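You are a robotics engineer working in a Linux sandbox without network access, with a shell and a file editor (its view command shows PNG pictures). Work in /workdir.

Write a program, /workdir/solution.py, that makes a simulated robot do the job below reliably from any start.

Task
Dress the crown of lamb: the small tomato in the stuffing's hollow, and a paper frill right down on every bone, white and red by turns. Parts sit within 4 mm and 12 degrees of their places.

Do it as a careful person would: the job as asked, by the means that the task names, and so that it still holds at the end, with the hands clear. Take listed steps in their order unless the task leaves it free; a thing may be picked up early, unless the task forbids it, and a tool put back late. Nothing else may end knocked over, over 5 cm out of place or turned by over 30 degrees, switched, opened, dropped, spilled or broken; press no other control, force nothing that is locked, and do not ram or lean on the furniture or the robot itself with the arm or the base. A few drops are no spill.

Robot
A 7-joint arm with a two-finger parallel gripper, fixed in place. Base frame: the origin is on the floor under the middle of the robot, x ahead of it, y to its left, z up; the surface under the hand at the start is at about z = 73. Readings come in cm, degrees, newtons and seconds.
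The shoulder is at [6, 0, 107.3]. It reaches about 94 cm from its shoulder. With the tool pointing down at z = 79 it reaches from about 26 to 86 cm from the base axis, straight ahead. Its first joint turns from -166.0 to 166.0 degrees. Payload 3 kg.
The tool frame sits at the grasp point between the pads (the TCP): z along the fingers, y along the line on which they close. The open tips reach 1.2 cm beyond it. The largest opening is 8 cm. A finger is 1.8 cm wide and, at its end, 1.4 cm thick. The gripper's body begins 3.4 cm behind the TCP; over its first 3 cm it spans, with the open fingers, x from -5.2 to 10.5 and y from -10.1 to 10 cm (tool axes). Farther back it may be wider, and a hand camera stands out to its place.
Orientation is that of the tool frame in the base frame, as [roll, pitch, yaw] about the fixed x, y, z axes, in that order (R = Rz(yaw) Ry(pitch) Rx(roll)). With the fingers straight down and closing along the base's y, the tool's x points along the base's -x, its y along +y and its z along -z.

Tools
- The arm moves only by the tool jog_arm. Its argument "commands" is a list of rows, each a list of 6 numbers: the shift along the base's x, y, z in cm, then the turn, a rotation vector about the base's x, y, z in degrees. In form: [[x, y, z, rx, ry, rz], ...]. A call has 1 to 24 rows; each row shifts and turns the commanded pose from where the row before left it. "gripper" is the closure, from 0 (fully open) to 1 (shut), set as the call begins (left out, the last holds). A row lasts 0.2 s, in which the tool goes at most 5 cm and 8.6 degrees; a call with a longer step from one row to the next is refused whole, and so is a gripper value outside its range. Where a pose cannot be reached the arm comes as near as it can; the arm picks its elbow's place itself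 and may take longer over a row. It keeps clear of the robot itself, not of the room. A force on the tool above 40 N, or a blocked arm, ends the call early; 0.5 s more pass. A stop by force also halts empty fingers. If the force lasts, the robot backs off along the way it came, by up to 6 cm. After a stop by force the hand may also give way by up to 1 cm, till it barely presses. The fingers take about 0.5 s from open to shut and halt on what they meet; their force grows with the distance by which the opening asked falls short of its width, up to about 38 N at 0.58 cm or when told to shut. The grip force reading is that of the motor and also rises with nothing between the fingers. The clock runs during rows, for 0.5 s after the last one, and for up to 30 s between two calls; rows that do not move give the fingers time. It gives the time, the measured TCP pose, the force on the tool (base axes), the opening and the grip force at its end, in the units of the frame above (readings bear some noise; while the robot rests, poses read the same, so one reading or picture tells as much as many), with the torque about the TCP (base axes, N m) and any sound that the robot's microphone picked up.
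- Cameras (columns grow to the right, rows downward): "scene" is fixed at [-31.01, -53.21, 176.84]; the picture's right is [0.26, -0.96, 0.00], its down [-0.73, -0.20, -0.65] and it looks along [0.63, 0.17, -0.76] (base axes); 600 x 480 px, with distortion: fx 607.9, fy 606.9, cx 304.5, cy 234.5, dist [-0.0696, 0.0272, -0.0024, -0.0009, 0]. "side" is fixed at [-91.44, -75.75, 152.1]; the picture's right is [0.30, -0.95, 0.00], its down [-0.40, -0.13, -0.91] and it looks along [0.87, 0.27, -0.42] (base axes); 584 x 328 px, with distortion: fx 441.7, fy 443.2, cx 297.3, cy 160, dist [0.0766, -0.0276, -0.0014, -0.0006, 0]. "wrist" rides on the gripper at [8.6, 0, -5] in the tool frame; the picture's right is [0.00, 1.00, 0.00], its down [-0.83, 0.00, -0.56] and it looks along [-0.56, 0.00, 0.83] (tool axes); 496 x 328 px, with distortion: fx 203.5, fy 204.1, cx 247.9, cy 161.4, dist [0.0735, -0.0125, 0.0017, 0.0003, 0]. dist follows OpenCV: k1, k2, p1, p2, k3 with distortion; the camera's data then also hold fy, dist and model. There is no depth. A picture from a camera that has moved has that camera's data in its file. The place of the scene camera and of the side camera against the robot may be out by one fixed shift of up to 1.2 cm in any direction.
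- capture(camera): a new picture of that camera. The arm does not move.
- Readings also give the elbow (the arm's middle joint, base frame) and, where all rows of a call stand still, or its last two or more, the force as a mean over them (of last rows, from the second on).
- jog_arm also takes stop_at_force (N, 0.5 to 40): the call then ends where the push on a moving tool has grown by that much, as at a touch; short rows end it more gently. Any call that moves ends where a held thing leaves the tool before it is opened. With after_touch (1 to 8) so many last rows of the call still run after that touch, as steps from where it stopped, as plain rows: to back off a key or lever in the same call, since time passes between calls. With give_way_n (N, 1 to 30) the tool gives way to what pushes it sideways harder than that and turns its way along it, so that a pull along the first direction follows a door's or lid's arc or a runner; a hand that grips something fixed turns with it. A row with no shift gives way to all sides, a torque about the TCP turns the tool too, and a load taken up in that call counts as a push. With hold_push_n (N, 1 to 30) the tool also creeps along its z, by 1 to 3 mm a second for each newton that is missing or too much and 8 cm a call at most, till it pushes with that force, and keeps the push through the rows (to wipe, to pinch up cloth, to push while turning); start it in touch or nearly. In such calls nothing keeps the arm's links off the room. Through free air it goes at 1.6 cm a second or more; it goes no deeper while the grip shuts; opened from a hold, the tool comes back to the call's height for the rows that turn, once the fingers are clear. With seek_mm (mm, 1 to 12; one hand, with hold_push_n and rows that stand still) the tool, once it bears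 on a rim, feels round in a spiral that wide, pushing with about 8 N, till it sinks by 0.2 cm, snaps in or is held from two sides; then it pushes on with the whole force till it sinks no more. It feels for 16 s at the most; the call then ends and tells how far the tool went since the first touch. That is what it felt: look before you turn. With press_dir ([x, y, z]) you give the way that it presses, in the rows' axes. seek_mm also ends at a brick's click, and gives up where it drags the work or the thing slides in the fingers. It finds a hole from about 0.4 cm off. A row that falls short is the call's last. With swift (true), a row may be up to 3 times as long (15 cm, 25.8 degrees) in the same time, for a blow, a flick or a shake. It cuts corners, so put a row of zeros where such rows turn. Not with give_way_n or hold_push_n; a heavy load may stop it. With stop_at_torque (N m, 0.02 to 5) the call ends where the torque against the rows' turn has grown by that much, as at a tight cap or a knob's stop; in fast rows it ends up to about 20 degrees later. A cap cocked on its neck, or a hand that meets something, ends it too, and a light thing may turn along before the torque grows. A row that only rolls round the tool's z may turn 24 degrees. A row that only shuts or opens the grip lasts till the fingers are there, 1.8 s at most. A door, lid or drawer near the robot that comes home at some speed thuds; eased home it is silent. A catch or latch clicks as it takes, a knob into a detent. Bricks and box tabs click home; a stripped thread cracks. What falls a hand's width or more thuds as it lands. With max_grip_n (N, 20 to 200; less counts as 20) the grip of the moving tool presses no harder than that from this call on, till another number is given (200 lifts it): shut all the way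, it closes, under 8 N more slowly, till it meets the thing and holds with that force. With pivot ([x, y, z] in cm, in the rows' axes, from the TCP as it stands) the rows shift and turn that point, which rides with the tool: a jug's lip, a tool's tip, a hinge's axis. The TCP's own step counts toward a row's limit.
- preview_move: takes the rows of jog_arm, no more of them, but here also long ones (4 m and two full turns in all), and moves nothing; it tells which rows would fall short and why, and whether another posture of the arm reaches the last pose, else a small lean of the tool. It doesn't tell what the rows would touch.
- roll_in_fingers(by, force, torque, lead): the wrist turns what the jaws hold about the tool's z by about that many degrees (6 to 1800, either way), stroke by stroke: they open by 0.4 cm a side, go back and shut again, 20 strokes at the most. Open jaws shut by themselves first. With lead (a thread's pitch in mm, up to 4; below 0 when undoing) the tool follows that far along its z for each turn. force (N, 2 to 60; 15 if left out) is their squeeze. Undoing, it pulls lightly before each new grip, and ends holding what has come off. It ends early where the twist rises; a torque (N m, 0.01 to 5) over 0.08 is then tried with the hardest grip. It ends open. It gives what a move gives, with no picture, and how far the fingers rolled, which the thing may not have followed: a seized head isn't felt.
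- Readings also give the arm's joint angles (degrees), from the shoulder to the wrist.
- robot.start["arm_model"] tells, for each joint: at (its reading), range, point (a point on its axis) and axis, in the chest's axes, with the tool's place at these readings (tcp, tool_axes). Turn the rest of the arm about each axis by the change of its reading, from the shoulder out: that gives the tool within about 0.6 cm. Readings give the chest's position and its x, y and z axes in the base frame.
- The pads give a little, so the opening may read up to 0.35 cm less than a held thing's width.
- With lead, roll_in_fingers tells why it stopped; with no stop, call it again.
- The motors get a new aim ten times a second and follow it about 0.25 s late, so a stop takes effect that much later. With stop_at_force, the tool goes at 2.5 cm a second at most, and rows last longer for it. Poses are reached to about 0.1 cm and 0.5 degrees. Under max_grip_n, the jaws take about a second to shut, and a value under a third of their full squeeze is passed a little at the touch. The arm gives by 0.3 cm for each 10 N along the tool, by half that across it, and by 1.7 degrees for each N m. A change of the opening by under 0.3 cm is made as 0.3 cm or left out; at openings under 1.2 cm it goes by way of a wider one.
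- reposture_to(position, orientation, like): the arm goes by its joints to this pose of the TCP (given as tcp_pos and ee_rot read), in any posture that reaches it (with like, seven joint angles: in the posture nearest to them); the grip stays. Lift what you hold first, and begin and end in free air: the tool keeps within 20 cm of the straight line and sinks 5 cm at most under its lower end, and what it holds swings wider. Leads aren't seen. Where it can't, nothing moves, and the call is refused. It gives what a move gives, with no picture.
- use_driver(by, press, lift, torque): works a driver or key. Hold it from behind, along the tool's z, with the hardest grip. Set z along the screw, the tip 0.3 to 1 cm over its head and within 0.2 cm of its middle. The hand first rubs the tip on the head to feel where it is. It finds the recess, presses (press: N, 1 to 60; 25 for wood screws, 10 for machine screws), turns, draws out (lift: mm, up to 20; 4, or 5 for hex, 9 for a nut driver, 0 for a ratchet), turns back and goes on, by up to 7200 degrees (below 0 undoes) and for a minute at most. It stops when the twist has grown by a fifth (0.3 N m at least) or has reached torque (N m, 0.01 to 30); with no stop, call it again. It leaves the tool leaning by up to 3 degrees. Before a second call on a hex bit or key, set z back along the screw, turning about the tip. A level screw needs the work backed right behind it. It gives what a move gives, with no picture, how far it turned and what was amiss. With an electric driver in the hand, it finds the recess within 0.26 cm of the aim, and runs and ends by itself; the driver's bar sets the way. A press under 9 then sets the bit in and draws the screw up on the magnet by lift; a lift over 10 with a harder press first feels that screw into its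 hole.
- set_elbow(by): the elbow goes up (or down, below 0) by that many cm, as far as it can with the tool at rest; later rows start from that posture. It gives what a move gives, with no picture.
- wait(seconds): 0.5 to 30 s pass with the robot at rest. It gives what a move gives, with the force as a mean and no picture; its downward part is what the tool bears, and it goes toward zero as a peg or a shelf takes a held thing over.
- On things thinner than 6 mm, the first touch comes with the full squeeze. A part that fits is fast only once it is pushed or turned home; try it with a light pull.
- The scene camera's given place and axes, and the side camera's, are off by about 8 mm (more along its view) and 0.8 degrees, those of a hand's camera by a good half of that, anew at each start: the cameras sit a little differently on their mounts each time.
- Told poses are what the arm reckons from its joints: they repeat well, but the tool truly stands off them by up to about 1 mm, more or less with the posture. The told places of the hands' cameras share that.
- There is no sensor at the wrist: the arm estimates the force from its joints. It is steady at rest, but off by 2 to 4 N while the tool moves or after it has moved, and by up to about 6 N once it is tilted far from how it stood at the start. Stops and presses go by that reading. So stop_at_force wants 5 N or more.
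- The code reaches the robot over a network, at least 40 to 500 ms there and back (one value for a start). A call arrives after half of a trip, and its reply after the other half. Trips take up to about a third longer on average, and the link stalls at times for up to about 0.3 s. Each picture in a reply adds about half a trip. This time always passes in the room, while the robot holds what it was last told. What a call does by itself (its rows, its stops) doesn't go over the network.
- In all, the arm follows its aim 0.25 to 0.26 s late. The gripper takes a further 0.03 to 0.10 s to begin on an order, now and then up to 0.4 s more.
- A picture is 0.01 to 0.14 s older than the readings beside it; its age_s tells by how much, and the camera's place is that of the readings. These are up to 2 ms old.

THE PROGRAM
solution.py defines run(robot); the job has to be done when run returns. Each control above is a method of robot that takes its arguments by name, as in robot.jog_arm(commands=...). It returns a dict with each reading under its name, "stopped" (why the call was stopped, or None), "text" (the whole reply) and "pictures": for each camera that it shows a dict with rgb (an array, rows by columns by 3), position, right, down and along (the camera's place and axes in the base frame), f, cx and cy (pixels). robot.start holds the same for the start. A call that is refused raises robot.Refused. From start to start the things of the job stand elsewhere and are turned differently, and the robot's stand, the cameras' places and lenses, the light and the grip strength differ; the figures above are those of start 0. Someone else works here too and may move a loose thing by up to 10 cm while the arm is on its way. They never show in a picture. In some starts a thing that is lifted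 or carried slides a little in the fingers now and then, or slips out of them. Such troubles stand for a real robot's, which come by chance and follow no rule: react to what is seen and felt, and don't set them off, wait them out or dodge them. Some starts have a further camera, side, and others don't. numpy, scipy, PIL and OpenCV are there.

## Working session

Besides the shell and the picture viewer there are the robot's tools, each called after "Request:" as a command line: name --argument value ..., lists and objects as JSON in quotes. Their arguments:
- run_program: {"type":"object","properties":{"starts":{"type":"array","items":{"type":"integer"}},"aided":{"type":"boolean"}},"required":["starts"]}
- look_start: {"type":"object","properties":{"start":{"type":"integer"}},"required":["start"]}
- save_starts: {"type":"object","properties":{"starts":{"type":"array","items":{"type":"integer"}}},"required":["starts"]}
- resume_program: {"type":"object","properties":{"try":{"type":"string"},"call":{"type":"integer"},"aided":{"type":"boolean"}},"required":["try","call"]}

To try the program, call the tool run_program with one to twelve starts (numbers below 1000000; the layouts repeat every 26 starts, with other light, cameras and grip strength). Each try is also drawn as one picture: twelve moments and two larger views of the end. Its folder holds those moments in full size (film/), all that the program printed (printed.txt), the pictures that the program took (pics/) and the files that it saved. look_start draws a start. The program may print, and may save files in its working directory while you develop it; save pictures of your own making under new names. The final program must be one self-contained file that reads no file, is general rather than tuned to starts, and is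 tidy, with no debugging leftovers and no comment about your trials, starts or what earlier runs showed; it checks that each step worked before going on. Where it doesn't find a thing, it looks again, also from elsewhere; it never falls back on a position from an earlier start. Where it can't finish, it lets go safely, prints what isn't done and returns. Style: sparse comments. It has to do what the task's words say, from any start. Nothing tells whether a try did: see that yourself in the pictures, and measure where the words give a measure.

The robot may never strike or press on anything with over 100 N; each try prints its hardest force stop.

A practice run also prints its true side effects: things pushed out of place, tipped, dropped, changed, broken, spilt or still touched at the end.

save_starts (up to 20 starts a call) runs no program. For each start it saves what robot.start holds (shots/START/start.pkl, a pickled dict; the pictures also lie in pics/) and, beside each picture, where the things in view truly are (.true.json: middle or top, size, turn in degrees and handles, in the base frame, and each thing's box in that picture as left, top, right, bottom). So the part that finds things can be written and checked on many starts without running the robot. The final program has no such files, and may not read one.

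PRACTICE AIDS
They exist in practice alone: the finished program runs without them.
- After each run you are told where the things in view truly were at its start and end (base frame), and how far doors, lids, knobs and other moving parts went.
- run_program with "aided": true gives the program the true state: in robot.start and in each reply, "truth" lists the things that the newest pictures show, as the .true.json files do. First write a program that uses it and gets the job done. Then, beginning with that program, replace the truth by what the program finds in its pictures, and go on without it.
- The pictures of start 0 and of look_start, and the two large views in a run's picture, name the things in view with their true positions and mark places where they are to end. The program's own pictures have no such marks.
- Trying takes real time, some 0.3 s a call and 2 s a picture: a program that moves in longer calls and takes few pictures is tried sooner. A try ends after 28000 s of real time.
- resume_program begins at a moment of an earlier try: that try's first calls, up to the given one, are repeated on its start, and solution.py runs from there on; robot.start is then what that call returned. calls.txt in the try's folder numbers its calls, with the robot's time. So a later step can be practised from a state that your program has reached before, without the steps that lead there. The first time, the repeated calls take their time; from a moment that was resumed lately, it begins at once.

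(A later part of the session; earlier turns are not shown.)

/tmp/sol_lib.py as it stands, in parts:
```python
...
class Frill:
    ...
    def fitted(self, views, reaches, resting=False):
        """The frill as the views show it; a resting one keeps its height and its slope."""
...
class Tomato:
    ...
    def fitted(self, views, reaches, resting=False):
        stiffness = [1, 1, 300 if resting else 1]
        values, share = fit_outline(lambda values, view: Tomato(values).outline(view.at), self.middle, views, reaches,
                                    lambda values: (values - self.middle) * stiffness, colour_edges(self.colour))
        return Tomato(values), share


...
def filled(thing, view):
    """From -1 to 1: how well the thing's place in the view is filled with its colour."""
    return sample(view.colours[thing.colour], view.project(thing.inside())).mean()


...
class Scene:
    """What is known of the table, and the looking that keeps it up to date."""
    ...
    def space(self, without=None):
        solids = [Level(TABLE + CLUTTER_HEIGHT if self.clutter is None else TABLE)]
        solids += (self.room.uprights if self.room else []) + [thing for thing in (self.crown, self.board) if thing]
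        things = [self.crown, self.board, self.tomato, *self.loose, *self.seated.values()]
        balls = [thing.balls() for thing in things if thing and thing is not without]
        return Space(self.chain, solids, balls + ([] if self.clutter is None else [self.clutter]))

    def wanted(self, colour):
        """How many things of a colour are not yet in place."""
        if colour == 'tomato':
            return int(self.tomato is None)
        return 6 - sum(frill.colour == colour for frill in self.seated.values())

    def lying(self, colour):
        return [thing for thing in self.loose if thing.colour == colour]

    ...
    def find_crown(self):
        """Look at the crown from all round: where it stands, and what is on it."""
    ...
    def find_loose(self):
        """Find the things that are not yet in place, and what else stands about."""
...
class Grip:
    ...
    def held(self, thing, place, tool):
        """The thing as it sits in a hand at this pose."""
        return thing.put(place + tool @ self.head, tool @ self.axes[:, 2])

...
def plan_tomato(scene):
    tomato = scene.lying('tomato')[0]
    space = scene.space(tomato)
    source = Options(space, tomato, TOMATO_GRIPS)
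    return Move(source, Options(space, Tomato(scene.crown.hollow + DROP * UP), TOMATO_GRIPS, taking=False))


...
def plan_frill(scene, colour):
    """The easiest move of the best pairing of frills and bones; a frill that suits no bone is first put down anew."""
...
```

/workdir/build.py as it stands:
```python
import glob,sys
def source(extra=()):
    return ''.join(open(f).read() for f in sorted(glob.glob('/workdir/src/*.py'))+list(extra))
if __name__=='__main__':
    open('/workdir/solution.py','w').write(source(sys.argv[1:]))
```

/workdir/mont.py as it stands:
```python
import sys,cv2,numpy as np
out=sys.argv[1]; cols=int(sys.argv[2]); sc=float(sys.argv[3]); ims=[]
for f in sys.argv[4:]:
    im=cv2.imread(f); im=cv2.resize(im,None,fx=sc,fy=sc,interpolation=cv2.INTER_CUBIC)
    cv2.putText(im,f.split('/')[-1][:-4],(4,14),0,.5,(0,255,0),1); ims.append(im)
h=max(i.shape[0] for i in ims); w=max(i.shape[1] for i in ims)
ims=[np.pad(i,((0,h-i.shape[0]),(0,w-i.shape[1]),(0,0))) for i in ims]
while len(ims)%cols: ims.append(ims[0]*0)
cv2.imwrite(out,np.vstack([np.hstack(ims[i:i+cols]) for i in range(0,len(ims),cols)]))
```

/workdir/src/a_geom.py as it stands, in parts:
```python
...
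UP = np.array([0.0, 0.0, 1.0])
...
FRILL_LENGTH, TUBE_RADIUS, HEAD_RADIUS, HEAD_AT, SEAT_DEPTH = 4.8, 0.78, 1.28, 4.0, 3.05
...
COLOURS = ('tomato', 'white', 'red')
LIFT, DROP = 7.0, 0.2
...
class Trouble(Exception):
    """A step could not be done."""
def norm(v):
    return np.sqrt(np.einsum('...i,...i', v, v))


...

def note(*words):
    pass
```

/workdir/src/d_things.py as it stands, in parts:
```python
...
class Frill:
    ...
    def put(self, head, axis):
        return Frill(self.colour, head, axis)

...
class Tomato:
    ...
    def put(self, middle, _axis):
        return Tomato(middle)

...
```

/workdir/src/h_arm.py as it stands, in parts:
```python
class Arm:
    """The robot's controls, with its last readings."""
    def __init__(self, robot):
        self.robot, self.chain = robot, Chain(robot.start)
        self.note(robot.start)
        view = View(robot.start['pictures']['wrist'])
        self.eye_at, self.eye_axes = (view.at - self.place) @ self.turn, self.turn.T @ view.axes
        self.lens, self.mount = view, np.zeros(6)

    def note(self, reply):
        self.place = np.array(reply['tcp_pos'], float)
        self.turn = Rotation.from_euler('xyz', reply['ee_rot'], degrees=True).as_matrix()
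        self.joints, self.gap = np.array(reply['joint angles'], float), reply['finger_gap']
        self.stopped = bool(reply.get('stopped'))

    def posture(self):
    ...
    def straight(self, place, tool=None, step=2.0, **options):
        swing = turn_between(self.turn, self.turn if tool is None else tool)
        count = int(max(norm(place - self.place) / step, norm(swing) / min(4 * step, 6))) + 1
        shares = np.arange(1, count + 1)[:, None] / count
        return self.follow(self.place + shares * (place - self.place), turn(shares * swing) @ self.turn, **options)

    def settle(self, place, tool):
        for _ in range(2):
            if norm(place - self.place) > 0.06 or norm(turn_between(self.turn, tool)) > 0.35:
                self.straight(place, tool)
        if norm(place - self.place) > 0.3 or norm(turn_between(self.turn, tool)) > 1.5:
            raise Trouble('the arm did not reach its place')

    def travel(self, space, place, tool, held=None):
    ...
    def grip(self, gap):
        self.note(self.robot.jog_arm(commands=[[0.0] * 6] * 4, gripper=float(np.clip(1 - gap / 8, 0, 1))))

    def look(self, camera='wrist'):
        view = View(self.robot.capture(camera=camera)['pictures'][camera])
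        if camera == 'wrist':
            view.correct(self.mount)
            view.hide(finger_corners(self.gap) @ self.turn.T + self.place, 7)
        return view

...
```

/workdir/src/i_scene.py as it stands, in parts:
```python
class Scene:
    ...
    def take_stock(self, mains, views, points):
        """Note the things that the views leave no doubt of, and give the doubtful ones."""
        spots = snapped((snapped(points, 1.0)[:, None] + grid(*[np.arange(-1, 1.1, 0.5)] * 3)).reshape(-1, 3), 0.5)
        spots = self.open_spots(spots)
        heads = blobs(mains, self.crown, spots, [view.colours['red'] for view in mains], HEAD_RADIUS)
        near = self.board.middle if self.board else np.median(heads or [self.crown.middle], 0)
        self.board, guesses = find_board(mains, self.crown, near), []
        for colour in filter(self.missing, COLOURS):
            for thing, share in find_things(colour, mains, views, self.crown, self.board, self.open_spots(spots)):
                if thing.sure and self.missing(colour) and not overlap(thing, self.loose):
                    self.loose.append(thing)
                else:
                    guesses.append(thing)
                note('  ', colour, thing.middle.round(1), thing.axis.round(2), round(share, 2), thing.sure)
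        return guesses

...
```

```bash
cd /workdir && ls runs/006_start9/pics/*wrist.png | wc -l; python mont.py v/a.png 3 0.9 $(ls runs/006_start9/pics/*wrist.png | head -13 | tail -12); cat runs/006_start9/solution.py | tail -60
```

```text
20
import time, pickle
import numpy as np
from scipy.spatial.transform import Rotation as Rot

def unit(v):
    v=np.asarray(v,float); return v/np.linalg.norm(v)
def pose(r):
    return np.array(r['tcp_pos'],float), Rot.from_euler('xyz',r['ee_rot'],degrees=True).as_matrix()
def frame(z,xhint):
    z=unit(z); x=unit(np.asarray(xhint,float)-z*np.dot(xhint,z)); return np.column_stack([x,np.cross(z,x),z])
class A:
    def __init__(s,robot):
        s.r=robot; s.last=robot.start; s.p,s.R=pose(robot.start); s.log=[]
    def go(s,p,R=None,step=4.0,turn=7.5,hold=1,**kw):
        p=np.asarray(p,float); R=s.R if R is None else R
        rv=Rot.from_matrix(R@s.R.T).as_rotvec(degrees=True); d=p-s.p
        n=max(1,int(np.ceil(max(np.linalg.norm(d)/step,np.linalg.norm(rv)/turn))))
        rows=[[float(v) for v in np.r_[d,rv]/n]]*n+[[0.]*6]*hold
        for i in range(0,len(rows),24):
            t=time.time()
            s.last=s.r.jog_arm(commands=rows[i:i+24],**kw)
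        s.p,s.R=p,R
        q,Q=pose(s.last)
        print('go',p.round(2),'err',(q-p).round(2),Rot.from_matrix(Q@R.T).as_rotvec(degrees=True).round(2),s.last['stopped'],'q',s.last['joint angles'],'F',s.last['ft_force'],'gap',s.last['finger_gap'],s.last['grasp_force'],'t',s.last['t'],list(s.last.get('pictures',{})))
        if s.last['stopped']: s.p,s.R=q,Q; print(s.last['text'])
        return s.last
    def snap(s,name,cam='wrist'):
        r=s.r.capture(camera=cam)
        s.log.append((name,cam,r,s.last))
        pickle.dump(s.log,open('log.pkl','wb'))
        return r
def near(r,p):
    T=[t for t in r['truth']]
    return min(T,key=lambda t:np.linalg.norm(np.array(t['centre'])-p))
def run(robot):
    a=A(robot)
    D=frame([0,0,-1],[-1,0,0])
    def grip(g,**k):
        r=robot.jog_arm(commands=[[0]*6]*3,gripper=1-g/8,**k); a.last=r
        print('  ask',g,'gap',r['finger_gap'],'f',r['grasp_force'],r['stopped'],r['t'])
    C=np.array([64.6,-2.9,0])
    fr=[[45.5,5.5,73],[46,24.2,73],[56.3,26,74],[56.4,20.4,74],[62.2,20.5,74],[62.2,14.9,74]]
    tests=[(180,0,0),(120,.15,0),(240,0,.2),(60,-.3,0),(300,0,.35),(0,0,0)]
    for f,(az,dr,dt) in zip(fr,tests):
        f=np.array(f)+[.07,.07,0]
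        a.go([f[0],f[1],95],D,gripper=.5); a.go(f+[0,0,4.0]); grip(2.2)
        a.go([f[0],f[1],95])
        ph=np.radians(az); rad=np.array([np.cos(ph),np.sin(ph),0]); tg=np.array([-rad[1],rad[0],0]); l=np.radians(16)
        ax=rad*np.sin(l)+np.array([0,0,np.cos(l)]); tip=C+8.28*rad+[0,0,87.3]+dr*np.cross(tg,ax)+dt*tg
        x=tg if tg@[-1,-.2,0]>0 else -tg
        a.go(tip+ax*7,frame(-ax,x)); a.go(tip+ax*4.5); r=a.snap('pre%d'%az); print(near(r,tip+3*ax))
        a.go(tip+ax*-1,step=.4,stop_at_force=5); r=a.snap('in%d'%az); print('DEPTH',4-(a.p-tip)@ax, near(r,tip))
        grip(4); a.go(tip+ax*7); r=a.snap('after%d'%az); t=near(r,tip); print(t)
        c=np.array(t['centre'])-[64.5,-3,0]; print('RESULT',az,dr,dt,'r',np.hypot(*c[:2]).round(2),'az',np.degrees(np.arctan2(c[1],c[0])).round(1),'z',c[2],'tilt',t['tilt'])
    a.go([60,-3,98],D); a.snap('end'); a.snap('s','scene')
```

View /workdir/v/a.png

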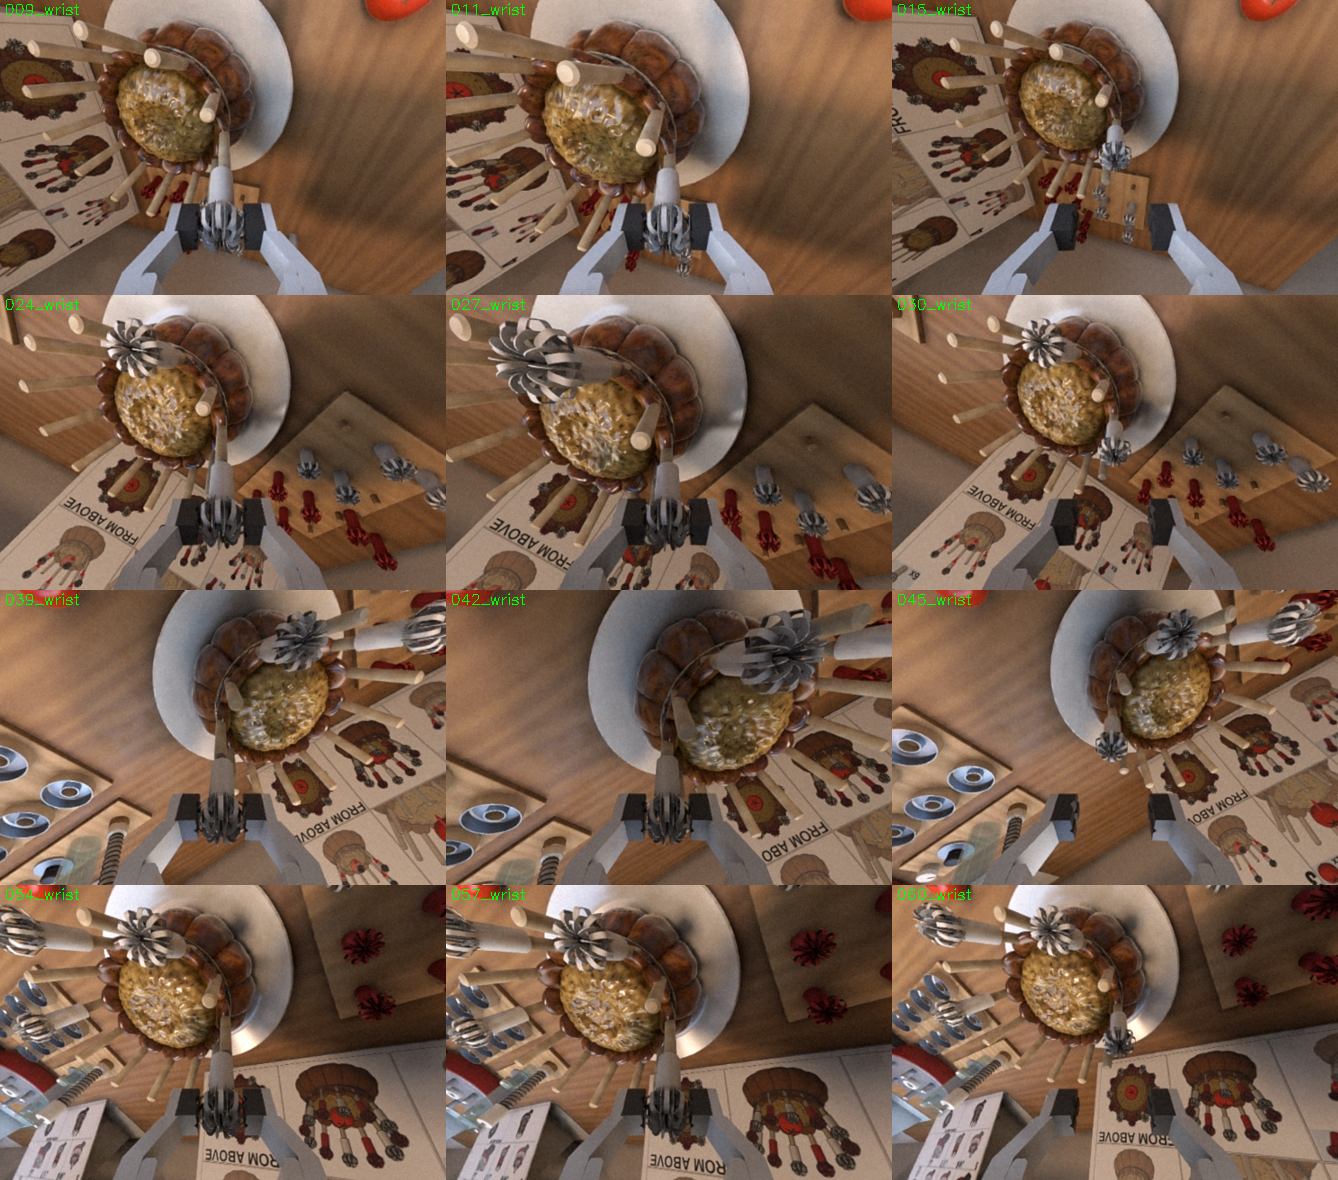

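```bash
cd /workdir && df -h . | tail -1 && python - <<'E'
import re
p='src/h_arm.py'; s=open(p).read()
s=s.replace("""        self.stopped = bool(reply.get('stopped'))
""","""        self.stopped, self.holding = bool(reply.get('stopped')), reply['grasp_force'] > 1.2
""").replace("self.note(","self.read(").replace("def note(self, reply)","def read(self, reply)")
open(p,'w').write(s)
E
cat > src/k_job.py <<'E'


class Job:
    """The moves of the job, each checked before the next."""

    def __init__(self, robot):
        self.arm = Arm(robot)
        self.scene = Scene(self.arm)
        self.move = None

    def next_move(self):
        scene = self.scene
        for colour in COLOURS:
            if scene.wanted(colour) and scene.lying(colour):
                move = plan_tomato(scene) if colour == 'tomato' else plan_frill(scene, colour)
                if np.isfinite(move.cost):
                    return move
        return None

    def take(self, move):
        arm, scene, thing = self.arm, self.scene, move.thing
        place, tool = move.taken
        arm.grip(move.grip.taking)
        arm.travel(scene.space(), place + LIFT * UP, tool)
        view = scene.look()
        seen, share = thing.fitted([view], (0.7, 0.5, 0.35, 0.25), resting=True)
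        note('hover', thing=thing, seen=seen, share=share, fill=filled(seen, view))
        if filled(seen, view) < 0.4 or norm(seen.head - thing.head) > 0.8:
            raise Trouble('a thing is no longer where it was')
        if norm(seen.head - thing.head) > 0.25 and share > 0.4:
            place = place + seen.head - thing.head
            arm.straight(place + LIFT * UP)
        if not arm.straight(place, tool, step=0.5, stop_at_force=8):
            arm.straight(place + LIFT * UP)
            raise Trouble('the hand met something on its way down')
        arm.settle(place, tool)
        scene.loose.remove(thing)
        for gap in move.grip.shut:
            arm.grip(gap)
            if arm.holding:
                break
        scene.look()
        note('gripped', move=move)
        arm.straight(place + LIFT * UP, step=1.0)
        scene.look()
        note('lifted', move=move)
        if not arm.holding:
            raise Trouble('the grip did not hold')

    def leave(self, move):
        arm, scene = self.arm, self.scene
        place, tool = move.left
        arm.travel(scene.space(), place + LIFT * move.way, tool, move.grip.box(move.thing))
        if move.bone is not None:
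            arm.straight(place + (SEAT_DEPTH + 1.5) * move.way, tool, step=1.0)
            arm.settle(place + (SEAT_DEPTH + 1.5) * move.way, tool)
        scene.look()
        note('arrived', move=move)
        if not arm.holding:
            raise Trouble('a thing slipped out of the fingers')
        arm.straight(place, tool, step=0.25, stop_at_force=7)
        scene.look()
        note('down', move=move, short=(arm.place - place) @ move.way)
        arm.grip(move.grip.leaving)
        arm.straight(place + LIFT * move.way, step=1.0)
        scene.look()
        note('left', move=move)
        if move.bone is not None:
            scene.seated[move.bone] = move.goal
        elif move.thing.colour == 'tomato':
            scene.tomato = move.goal
        else:
            scene.loose.append(move.goal.put(move.goal.head - DROP * UP, move.goal.axis))

    def work(self):
        for _ in range(4):
            try:
                self.scene.find_crown()
                if not any(map(self.scene.wanted, COLOURS)):
                    break
                self.scene.find_loose()
                note('surveyed', scene=self.scene)
                while move := self.next_move():
                    note('move', move=move)
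                    self.take(move)
                    self.leave(move)
            except Trouble as trouble:
                print(trouble)
                note('TROUBLE', trouble)


def run(robot):
    Job(robot).work()
E
cat > dev/log.py <<'E'


import pickle, time, sys
class Spy:
    def __init__(s,robot): s.r=robot; s.start=robot.start; s.Refused=robot.Refused; s.log=[]; s.last=robot.start; s.n=0; s.truth=[]; s.known={}; s.pic=0; s.t0=time.time(); s.f=open('notes.txt','w')
    def __getattr__(s,name):
        def call(**kw):
            s.n+=1
            r=getattr(s.r,name)(**kw)
            if name=='capture':
                s.truth=r.get('truth',[]); s.pic=s.n
                s.log.append(dict(kind='pic',n=s.n,camera=kw['camera'],truth=s.truth,last={k:v for k,v in s.last.items() if k not in('pictures','truth','text')}))
            elif 'tcp_pos' in r:
                s.last=r
                if r.get('stopped') or 'sound' in r.get('text','').lower() or 'heard' in r.get('text','').lower(): s.f.write(f"   call {s.n} {name} stopped={r.get('stopped')} sound={r.get('sound')} {r['text'][:0]}\n")
            return r
        return call
    def save(s): pickle.dump(({k:v for k,v in s.start.items() if k!='pictures'},s.log),open('log.pkl','wb'))
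def plain(v):
    if isinstance(v,(Frill,Tomato)): return dict(colour=v.colour,head=v.head,axis=v.axis)
    if isinstance(v,Move): return dict(thing=plain(v.thing),goal=plain(v.goal),bone=v.bone,grip=dict(vars(v.grip)),taken=v.taken,left=v.left,way=v.way,cost=v.cost)
    if isinstance(v,Scene): return dict(crown=v.crown.values,mount=v.arm.mount,wood=v.wood,loose=[plain(t) for t in v.loose],seated={b:plain(t) for b,t in v.seated.items()},tomato=v.tomato and plain(v.tomato))
    return v
def nearest(p,name=('paper frill','small tomato')):
    T=[t for t in SPY.truth if t['name'] in name]
    return min(T,key=lambda t:norm(np.array(t['centre'])-p)) if T else None
def note(*words,**kw):
    s=SPY; L=s.last; out=[str(w) for w in words]
    R=Rotation.from_euler('xyz',L['ee_rot'],degrees=True).as_matrix(); P=np.array(L['tcp_pos'])
    s.log.append(dict(kind='note',tag=str(words[0]),pic=s.pic,**{k:plain(v) for k,v in kw.items()}))
    for k,v in kw.items():
        if isinstance(v,Move):
            g=v.grip
            if words[0]=='move':
                a=np.degrees(np.arctan2(g.axes[0,2],-g.axes[2,2])); tilt=lambda R:np.degrees(np.arccos(-R[2,2]))
                kind='skew%.0f'%np.degrees(np.arcsin(g.axes[1,2])) if len(g.shut)>1 else 'tube' if g.shut[0]<2 else 'head'
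                out.append(f"{v.thing.colour} {v.thing.middle.round(1)} ax{v.thing.axis.round(2)} {kind} a{a:.0f} t{tilt(v.taken[1]):.0f}/{tilt(v.left[1]):.0f} ->{v.bone if v.bone is not None else v.goal.middle.round(1)} c{v.cost:.1f}")
            else:
                h=v.goal if words[0] in('left','checked') else g.held(v.thing,P,R); t=nearest(h.middle)
                if t: out.append(f"true-exp {((t['centre']-h.middle)@(np.eye(3) if h is v.goal else R)).round(2)} tilt {t['tilt']}/{np.degrees(np.arccos(min(h.axis[2],1))):.0f}")
                out.append(f"gap {L['finger_gap']} f {L['grasp_force']}")
        elif isinstance(v,(Frill,Tomato)):
            t=nearest(v.middle); out.append(f"{k} {(v.middle-t['centre']).round(2) if t else v.middle.round(2)}")
        elif isinstance(v,Scene): out.append(f"loose {[len(v.lying(c)) for c in COLOURS]} wanted {[v.wanted(c) for c in COLOURS]} board {v.board is not None} clutter {len(v.clutter[0]) if v.clutter else None}")
        elif isinstance(v,(float,np.floating,np.ndarray)): out.append(f"{k} {np.round(v,2)}")
        else: out.append(f"{k} {v}")
    s.f.write(f"{s.pic:4d} t{L['t']:.0f}/{time.time()-s.t0:.0f} "+' '.join(out)+'\n'); s.f.flush()
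_run=run
def run(robot):
    global SPY
    SPY=Spy(robot)
    try: _run(SPY)
    finally: SPY.save()
E
sed -i 's/^def note(\*words):/def note(*words, **named):/' src/a_geom.py
python build.py dev/log.py && python -c "import solution" && python --version
```

```text
/dev/vda        252G  2.3G   79G   3% /
Python 3.13.15
```

Request:
run_program --starts '[0,9]' --aided true

```text
start 0: the program ran to its end; ended at 544 s after 319 calls; force stops 0; side effects: none; picture: runs/016_start0/film.png
truly, at the start (base frame, cm): paper frill middle [58.3, -19.2, 76.4], turned 45.0 degrees; paper frill middle [66.5, -27.4, 76.4], turned 45.0 degrees; paper frill middle [55.9, -25.1, 76.4], turned -147.0 degrees; paper frill middle [62.5, -31.4, 76.4], turned 45.0 degrees; paper frill middle [41.2, -19.1, 75.4], turned 36.0 degrees; paper frill middle [58.5, -35.4, 76.4], turned 45.0 degrees; paper frill middle [62.4, -23.3, 76.4], turned 45.0 degrees; paper frill middle [77.9, -32.6, 75.4], turned 125.0 degrees; paper frill middle [58.8, -28.9, 76.4], turned -11.0 degrees; paper frill middle [66.6, -35.5, 76.4], turned 45.0 degrees; paper frill middle [54.4, -31.3, 76.4], turned 45.0 degrees; paper frill middle [62.6, -39.5, 76.4], turned 45.0 degrees; small tomato middle [21.6, -42.4, 74.8], turned 56.0 degrees; frill board middle [60.5, -29.3, 74.3], turned -135.0 degrees
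truly, at the end (base frame, cm): paper frill middle [51.4, -45.5, 86.7], turned 22.0 degrees; paper frill middle [35.6, -45.7, 86.7], turned -171.0 degrees; paper frill middle [41.4, -55.7, 86.7], turned -127.0 degrees; paper frill middle [49.4, -41.9, 86.7], turned 60.0 degrees; paper frill middle [37.8, -41.8, 86.7], turned 9.0 degrees; paper frill middle [45.7, -55.7, 86.7], turned 137.0 degrees; paper frill middle [49.4, -53.5, 86.7], turned -147.0 degrees; paper frill middle [41.4, -39.8, 86.7], turned 142.0 degrees; paper frill middle [45.7, -39.7, 86.7], turned 10.0 degrees; paper frill middle [37.8, -53.5, 86.7], turned 60.0 degrees; paper frill middle [35.5, -49.8, 86.7], turned -53.0 degrees; paper frill middle [51.5, -49.9, 86.7], turned -31.0 degrees; small tomato middle [43.7, -47.8, 83.9], turned -94.0 degrees; lamb crown roast middle [43.5, -47.7, 80.5], turned -135.0 degrees; serving platter middle [43.5, -47.7, 74.0], turned 45.0 degrees; crown roast leaflet middle [69.6, -59.9, 86.3], turned -136.0 degrees

start 9: the program ran to its end; ended at 605 s after 320 calls; force stops 0; side effects: none; picture: runs/016_start9/film.png
truly, at the start (base frame, cm): paper frill middle [56.3, 26.0, 76.4], turned 90.0 degrees; paper frill middle [66.6, 26.9, 76.4], turned 24.0 degrees; paper frill middle [56.4, 20.4, 76.4], turned 90.0 degrees; paper frill middle [68.0, 20.5, 76.4], turned 90.0 degrees; paper frill middle [45.5, 5.5, 75.4], turned 60.0 degrees; paper frill middle [68.0, 14.9, 76.4], turned 90.0 degrees; paper frill middle [46.0, 24.2, 75.4], turned 97.0 degrees; paper frill middle [68.4, 34.1, 75.4], turned -76.0 degrees; paper frill middle [62.2, 20.5, 76.4], turned 90.0 degrees; paper frill middle [73.8, 20.6, 76.4], turned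 90.0 degrees; paper frill middle [62.2, 14.9, 76.4], turned 90.0 degrees; paper frill middle [73.8, 15.0, 76.4], turned 90.0 degrees; small tomato middle [45.6, -13.6, 74.8], turned 80.0 degrees; lamb crown roast middle [64.5, -3.0, 80.5], turned -90.0 degrees
truly, at the end (base frame, cm): paper frill middle [68.7, 4.2, 86.7], turned 92.0 degrees; paper frill middle [57.5, -7.0, 86.7], turned 13.0 degrees; paper frill middle [60.4, 4.2, 86.7], turned 91.0 degrees; paper frill middle [64.5, 5.3, 86.7], turned 137.0 degrees; paper frill middle [56.2, -2.9, 86.7], turned 8.0 degrees; paper frill middle [71.7, 1.2, 86.7], turned 83.0 degrees; paper frill middle [68.7, -10.2, 86.7], turned 122.0 degrees; paper frill middle [57.5, 1.2, 86.7], turned -115.0 degrees; paper frill middle [60.4, -10.2, 86.7], turned 83.0 degrees; paper frill middle [71.7, -7.1, 86.7], turned -178.0 degrees; paper frill middle [72.8, -3.0, 86.7], turned 61.0 degrees; paper frill middle [64.5, -11.3, 86.7], turned 29.0 degrees; small tomato middle [64.6, -2.9, 83.9], turned 178.0 degrees; lamb crown roast middle [64.5, -3.0, 80.5], turned -90.0 degrees; serving platter middle [64.5, -3.0, 74.0], turned 90.0 degrees; crown roast leaflet middle [91.6, 8.6, 86.3], turned -94.0 degrees
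```

```bash
cd /workdir && cut -c1-170 runs/016_start0/notes.txt | head -75
```

```text
  13 t22/14 crown [ 43.61 -47.71  14.99  43.6  -47.73] [-0.03  0.27  0.18 -0.15  0.01  0.04] 0.77
  64 t82/58    tomato [ 21.8 -42.4  74.9] [0. 0. 1.] 0.96 True
  64 t82/58    tomato [  2.6 -87.8  75.2] [0. 0. 1.] 0.21 False
  64 t82/64    white [ 62.5 -23.3  76.4] [ 0. -0.  1.] 0.76 True
  64 t82/64    white [ 56.  -25.1  76.4] [-0. -0.  1.] 0.74 True
  64 t82/64    white [ 41.2 -19.1  75.4] [ 0. -0.  1.] 0.74 True
  64 t82/64    white [ 58.3 -19.2  76.4] [-0. -0.  1.] 0.73 True
  64 t82/64    white [ 58.3 -19.2  76.4] [-0. -0.  1.] 0.73 True
  64 t82/64    white [ 58.9 -28.9  76.4] [-0. -0.  1.] 0.69 True
  64 t82/64    white [ 54.5 -31.3  76.4] [-0. -0.  1.] 0.65 True
  64 t82/64    white [ 54.5 -31.3  76.4] [-0. -0.  1.] 0.64 True
  64 t82/64    white [ 27.2 -75.5  75.4] [-0.2   0.72  0.67] 0.37 False
  64 t82/64    white [ 11.7 -75.1  74.5] [0.33 0.49 0.81] 0.33 False
  64 t82/64    white [ 11.3 -76.6  75.9] [0.87 0.18 0.46] 0.32 False
  64 t82/64    white [ 15.4 -70.2  75.4] [-0.25 -0.91 -0.32] 0.3 False
  64 t82/64    white [ 22.7 -65.2  74.9] [0.16 0.38 0.91] 0.27 False
  64 t82/64    white [  5.5 -69.8  74. ] [0.5  0.37 0.78] 0.27 False
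  64 t82/64    white [ 15.  -69.8  75.3] [0.65 0.54 0.53] 0.27 False
  64 t82/64    white [ 17.  -60.8  76. ] [0.61 0.65 0.45] 0.27 False
  64 t82/64    white [ 20.  -65.4  75.3] [-0.16 -0.83 -0.54] 0.27 False
  64 t82/64    white [ 21.6 -64.7  74.9] [ 0.63 -0.51 -0.59] 0.26 False
  64 t82/64    white [ 15.7 -70.8  76.5] [0.65 0.06 0.76] 0.26 False
  64 t82/64    white [  9.2 -76.2  74.6] [0.55 0.57 0.61] 0.26 False
  64 t82/64    white [ 10.9 -66.4  75.1] [-0.89 -0.16 -0.43] 0.25 False
  64 t82/64    white [ 11.  -76.7  75.3] [-0.87 -0.02 -0.49] 0.25 False
  64 t82/64    white [ 10.2 -66.1  75.7] [ 0.76 -0.02  0.65] 0.25 False
  64 t82/64    white [ 21.1 -66.   75.7] [-0.87  0.4  -0.3 ] 0.25 False
  64 t82/64    white [ 15.2 -60.9  75.8] [-0.02  0.77  0.64] 0.24 False
  64 t82/64    white [ 21.3 -66.6  75.7] [0.92 0.13 0.38] 0.24 False
  64 t82/64    white [ 17.1 -71.3  74.4] [0.67 0.72 0.18] 0.24 False
  64 t82/64    white [  4.5 -70.1  74.9] [-0.28 -0.86 -0.42] 0.24 False
  64 t82/64    white [ 51.2 -65.1  75.3] [0.67 0.65 0.35] 0.24 False
  64 t82/64    white [  5.4 -71.2  75.8] [0.75 0.12 0.65] 0.23 False
  64 t82/64    white [ 12.9 -75.3  76.2] [0.25 0.79 0.56] 0.23 False
  64 t82/64    white [ 10.9 -64.   75.9] [0.9  0.22 0.37] 0.23 False
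  64 t82/64    white [ 14.9 -59.6  75.6] [0.49 0.76 0.42] 0.23 False
  64 t82/64    white [ 20.5 -65.1  76.4] [0.43 0.64 0.63] 0.22 False
  64 t82/64    white [ 12.2 -65.5  76. ] [0.42 0.76 0.49] 0.22 False
  64 t82/64    white [ 15.1 -60.   75.7] [ 0.01 -0.9  -0.43] 0.21 False
  64 t82/66    red [ 66.6 -27.4  76.4] [-0. -0.  1.] 0.87 True
  64 t82/66    red [ 78.1 -32.6  75.4] [-0.  0.  1.] 0.82 True
  64 t82/66    red [ 78.1 -32.6  75.4] [-0.  0.  1.] 0.82 True
  64 t82/66    red [ 62.7 -31.4  76.4] [-0. -0.  1.] 0.79 True
  64 t82/66    red [ 58.7 -35.4  76.4] [-0. -0.  1.] 0.76 True
  64 t82/66    red [ 62.7 -39.4  76.4] [0. 0. 1.] 0.74 True
  64 t82/66    red [ 66.7 -35.5  76.4] [-0.  0.  1.] 0.71 True
  64 t82/66    red [  6.  -88.1  77.6] [ 0.77 -0.62 -0.14] 0.23 False
  64 t82/66    red [  2.6 -87.7  76.5] [0.25 0.85 0.47] 0.23 False
  64 t82/66    red [  2.7 -87.1  77. ] [0.27 0.82 0.5 ] 0.22 False
  64 t82/66    red [  4.4 -87.   77.7] [ 0.96 -0.26  0.06] 0.21 False
  64 t82/66    red [  4.3 -87.5  77.2] [ 0.91 -0.42 -0.05] 0.21 False
  64 t82/66    red [  3.1 -87.9  76.4] [0.49 0.7  0.52] 0.2 False
  64 t82/66    red [  4.3 -86.6  77.9] [0.38 0.75 0.54] 0.2 False
  64 t82/67 surveyed loose [1, 6, 6] wanted [1, 6, 6] board True clutter 782
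  64 t82/67 move tomato [ 21.8 -42.4  74.9] ax[0. 0. 1.] head a0 t0/0 ->[ 43.6 -47.7  84.1] c1.5
  67 t99/75 hover thing [ 0.16 -0.04  0.07] seen [0.21 0.08 0.07] share 0.7099999785423279 fill 0.7200000286102295
  72 t106/79 gripped true-exp [-0.   -0.01 -0.02] tilt 0/0 gap 4.32 f 6.0
  74 t109/82 lifted true-exp [-0.06  0.03  0.03] tilt 0/0 gap 4.32 f 6.2
  77 t117/90 arrived true-exp [ 0.06  0.02 -0.04] tilt 0/0 gap 4.32 f 5.3
  80 t124/97 down true-exp [ 0.15 -0.02  0.05] tilt 0/0 gap 4.32 f 5.7 short 0.05
  83 t128/99 left true-exp [ 0.09 -0.09 -0.2 ] tilt 1/0 gap 5.52 f 0.1
  83 t128/109 move white [ 54.5 -31.3  76.4] ax[-0. -0.  1.] head a0 t0/16 ->6 c0.0
  86 t145/116 hover thing [0.14 0.02 0.  ] seen [0.22 0.09 0.  ] share 0.6299999952316284 fill 1.0
  89 t150/119 gripped true-exp [ 0.06 -0.09  0.04] tilt 1/0 gap 2.42 f 10.3
  91 t152/122 lifted true-exp [0.08 0.01 0.06] tilt 1/0 gap 2.42 f 10.2
  95 t159/128 arrived true-exp [ 0.06  0.01 -0.01] tilt 17/16 gap 2.42 f 10.3
  97 t164/133 down true-exp [ 0.1  -0.02  0.07] tilt 16/16 gap 2.42 f 9.5 short 0.09
 100 t168/136 left true-exp [-0.11  0.12  0.  ] tilt 16/16 gap 3.62 f 0.0
 100 t168/142 move white [ 58.9 -28.9  76.4] ax[-0. -0.  1.] head a0 t0/16 ->2 c0.0
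 104 t180/149 hover thing [ 0.06 -0.    0.  ] seen [ 0.1  -0.09  0.  ] share 0.46000000834465027 fill 0.9399999976158142
 109 t187/154 gripped true-exp [0.06 0.04 0.01] tilt 1/0 gap 2.42 f 10.9
 111 t189/157 lifted true-exp [-0.01  0.06 -0.04] tilt 1/0 gap 2.42 f 10.7
 116 t194/162 arrived true-exp [ 0.1  -0.02  0.03] tilt 16/16 gap 2.42 f 10.8
 118 t198/166 down true-exp [ 0.07 -0.08  0.03] tilt 16/16 gap 2.42 f 10.9 short 0.03
 121 t202/170 left true-exp [-0.02  0.11  0.  ] tilt 16/16 gap 3.62 f 0.0
```

View /workdir/runs/016_start0/film.png

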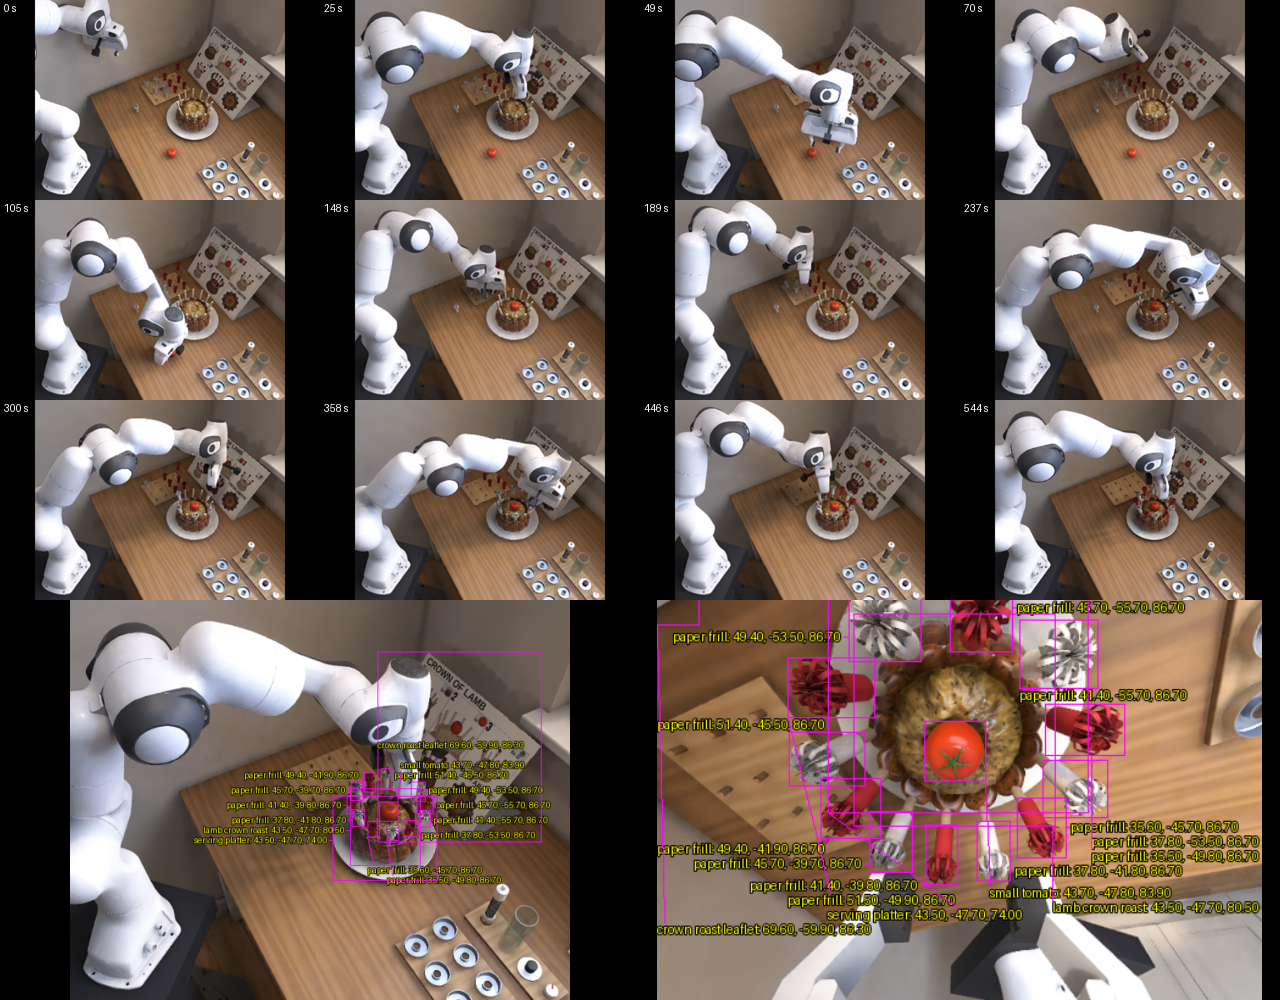

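```bash
cd /workdir && python - <<'E'
p='src/i_scene.py'; s=open(p).read()
s=s.replace("""                note('  ', colour, thing.middle.round(1), thing.axis.round(2), round(share, 2), thing.sure)
""","""                share > 0.4 and not thing.sure and note('  guess', colour, thing.middle.round(1), thing.axis.round(2), share=share)
""")
open(p,'w').write(s)
p='dev/log.py'; s=open(p).read()
s=s.replace("{np.round(v,2)}","{np.round(np.float64(v),2)}")
open(p,'w').write(s)
E
python build.py dev/log.py; cat > rep.py <<'E'
import sys,re,glob
import numpy as np
for d in sorted(sum([glob.glob(f'/workdir/runs/{a}*') for a in sys.argv[1:]],[])):
    L=open(d+'/notes.txt').read().split('\n'); print('==',d.split('/')[-1],L[-2].split()[1],'moves',sum(' move ' in l for l in L))
    for l in L:
        odd=False
        m=re.search(r'true-exp \[(.*?)\] tilt (\d+)/(\d+)',l)
        if m:
            v=np.array(m.group(1).split(),float); odd=np.abs(v).max()>.27 or abs(int(m.group(2))-int(m.group(3)))>4
            s=re.search(r'short (\S+)',l); odd|=bool(s) and abs(float(s.group(1)))>.3
        elif ' hover ' in l:
            v=np.array(re.search(r'thing \[(.*?)\]',l).group(1).split(),float); odd=np.abs(v).max()>.27
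        elif ' move ' in l: odd=' head a' not in l or '->[' in l and 'tomato' not in l or float(l.split(' c')[-1])>2
        elif ' guess ' in l or 'examined' in l or ' ok ' in l: odd=False
        elif ' crown ' in l: odd=float(l.split()[-1])<.6
        elif 'surveyed' in l: odd='loose [1, 6, 6] wanted [1, 6, 6] board True' not in l
        else: odd=bool(l)
        if odd: print(l[:190])
E
```

```text
(no output)
```

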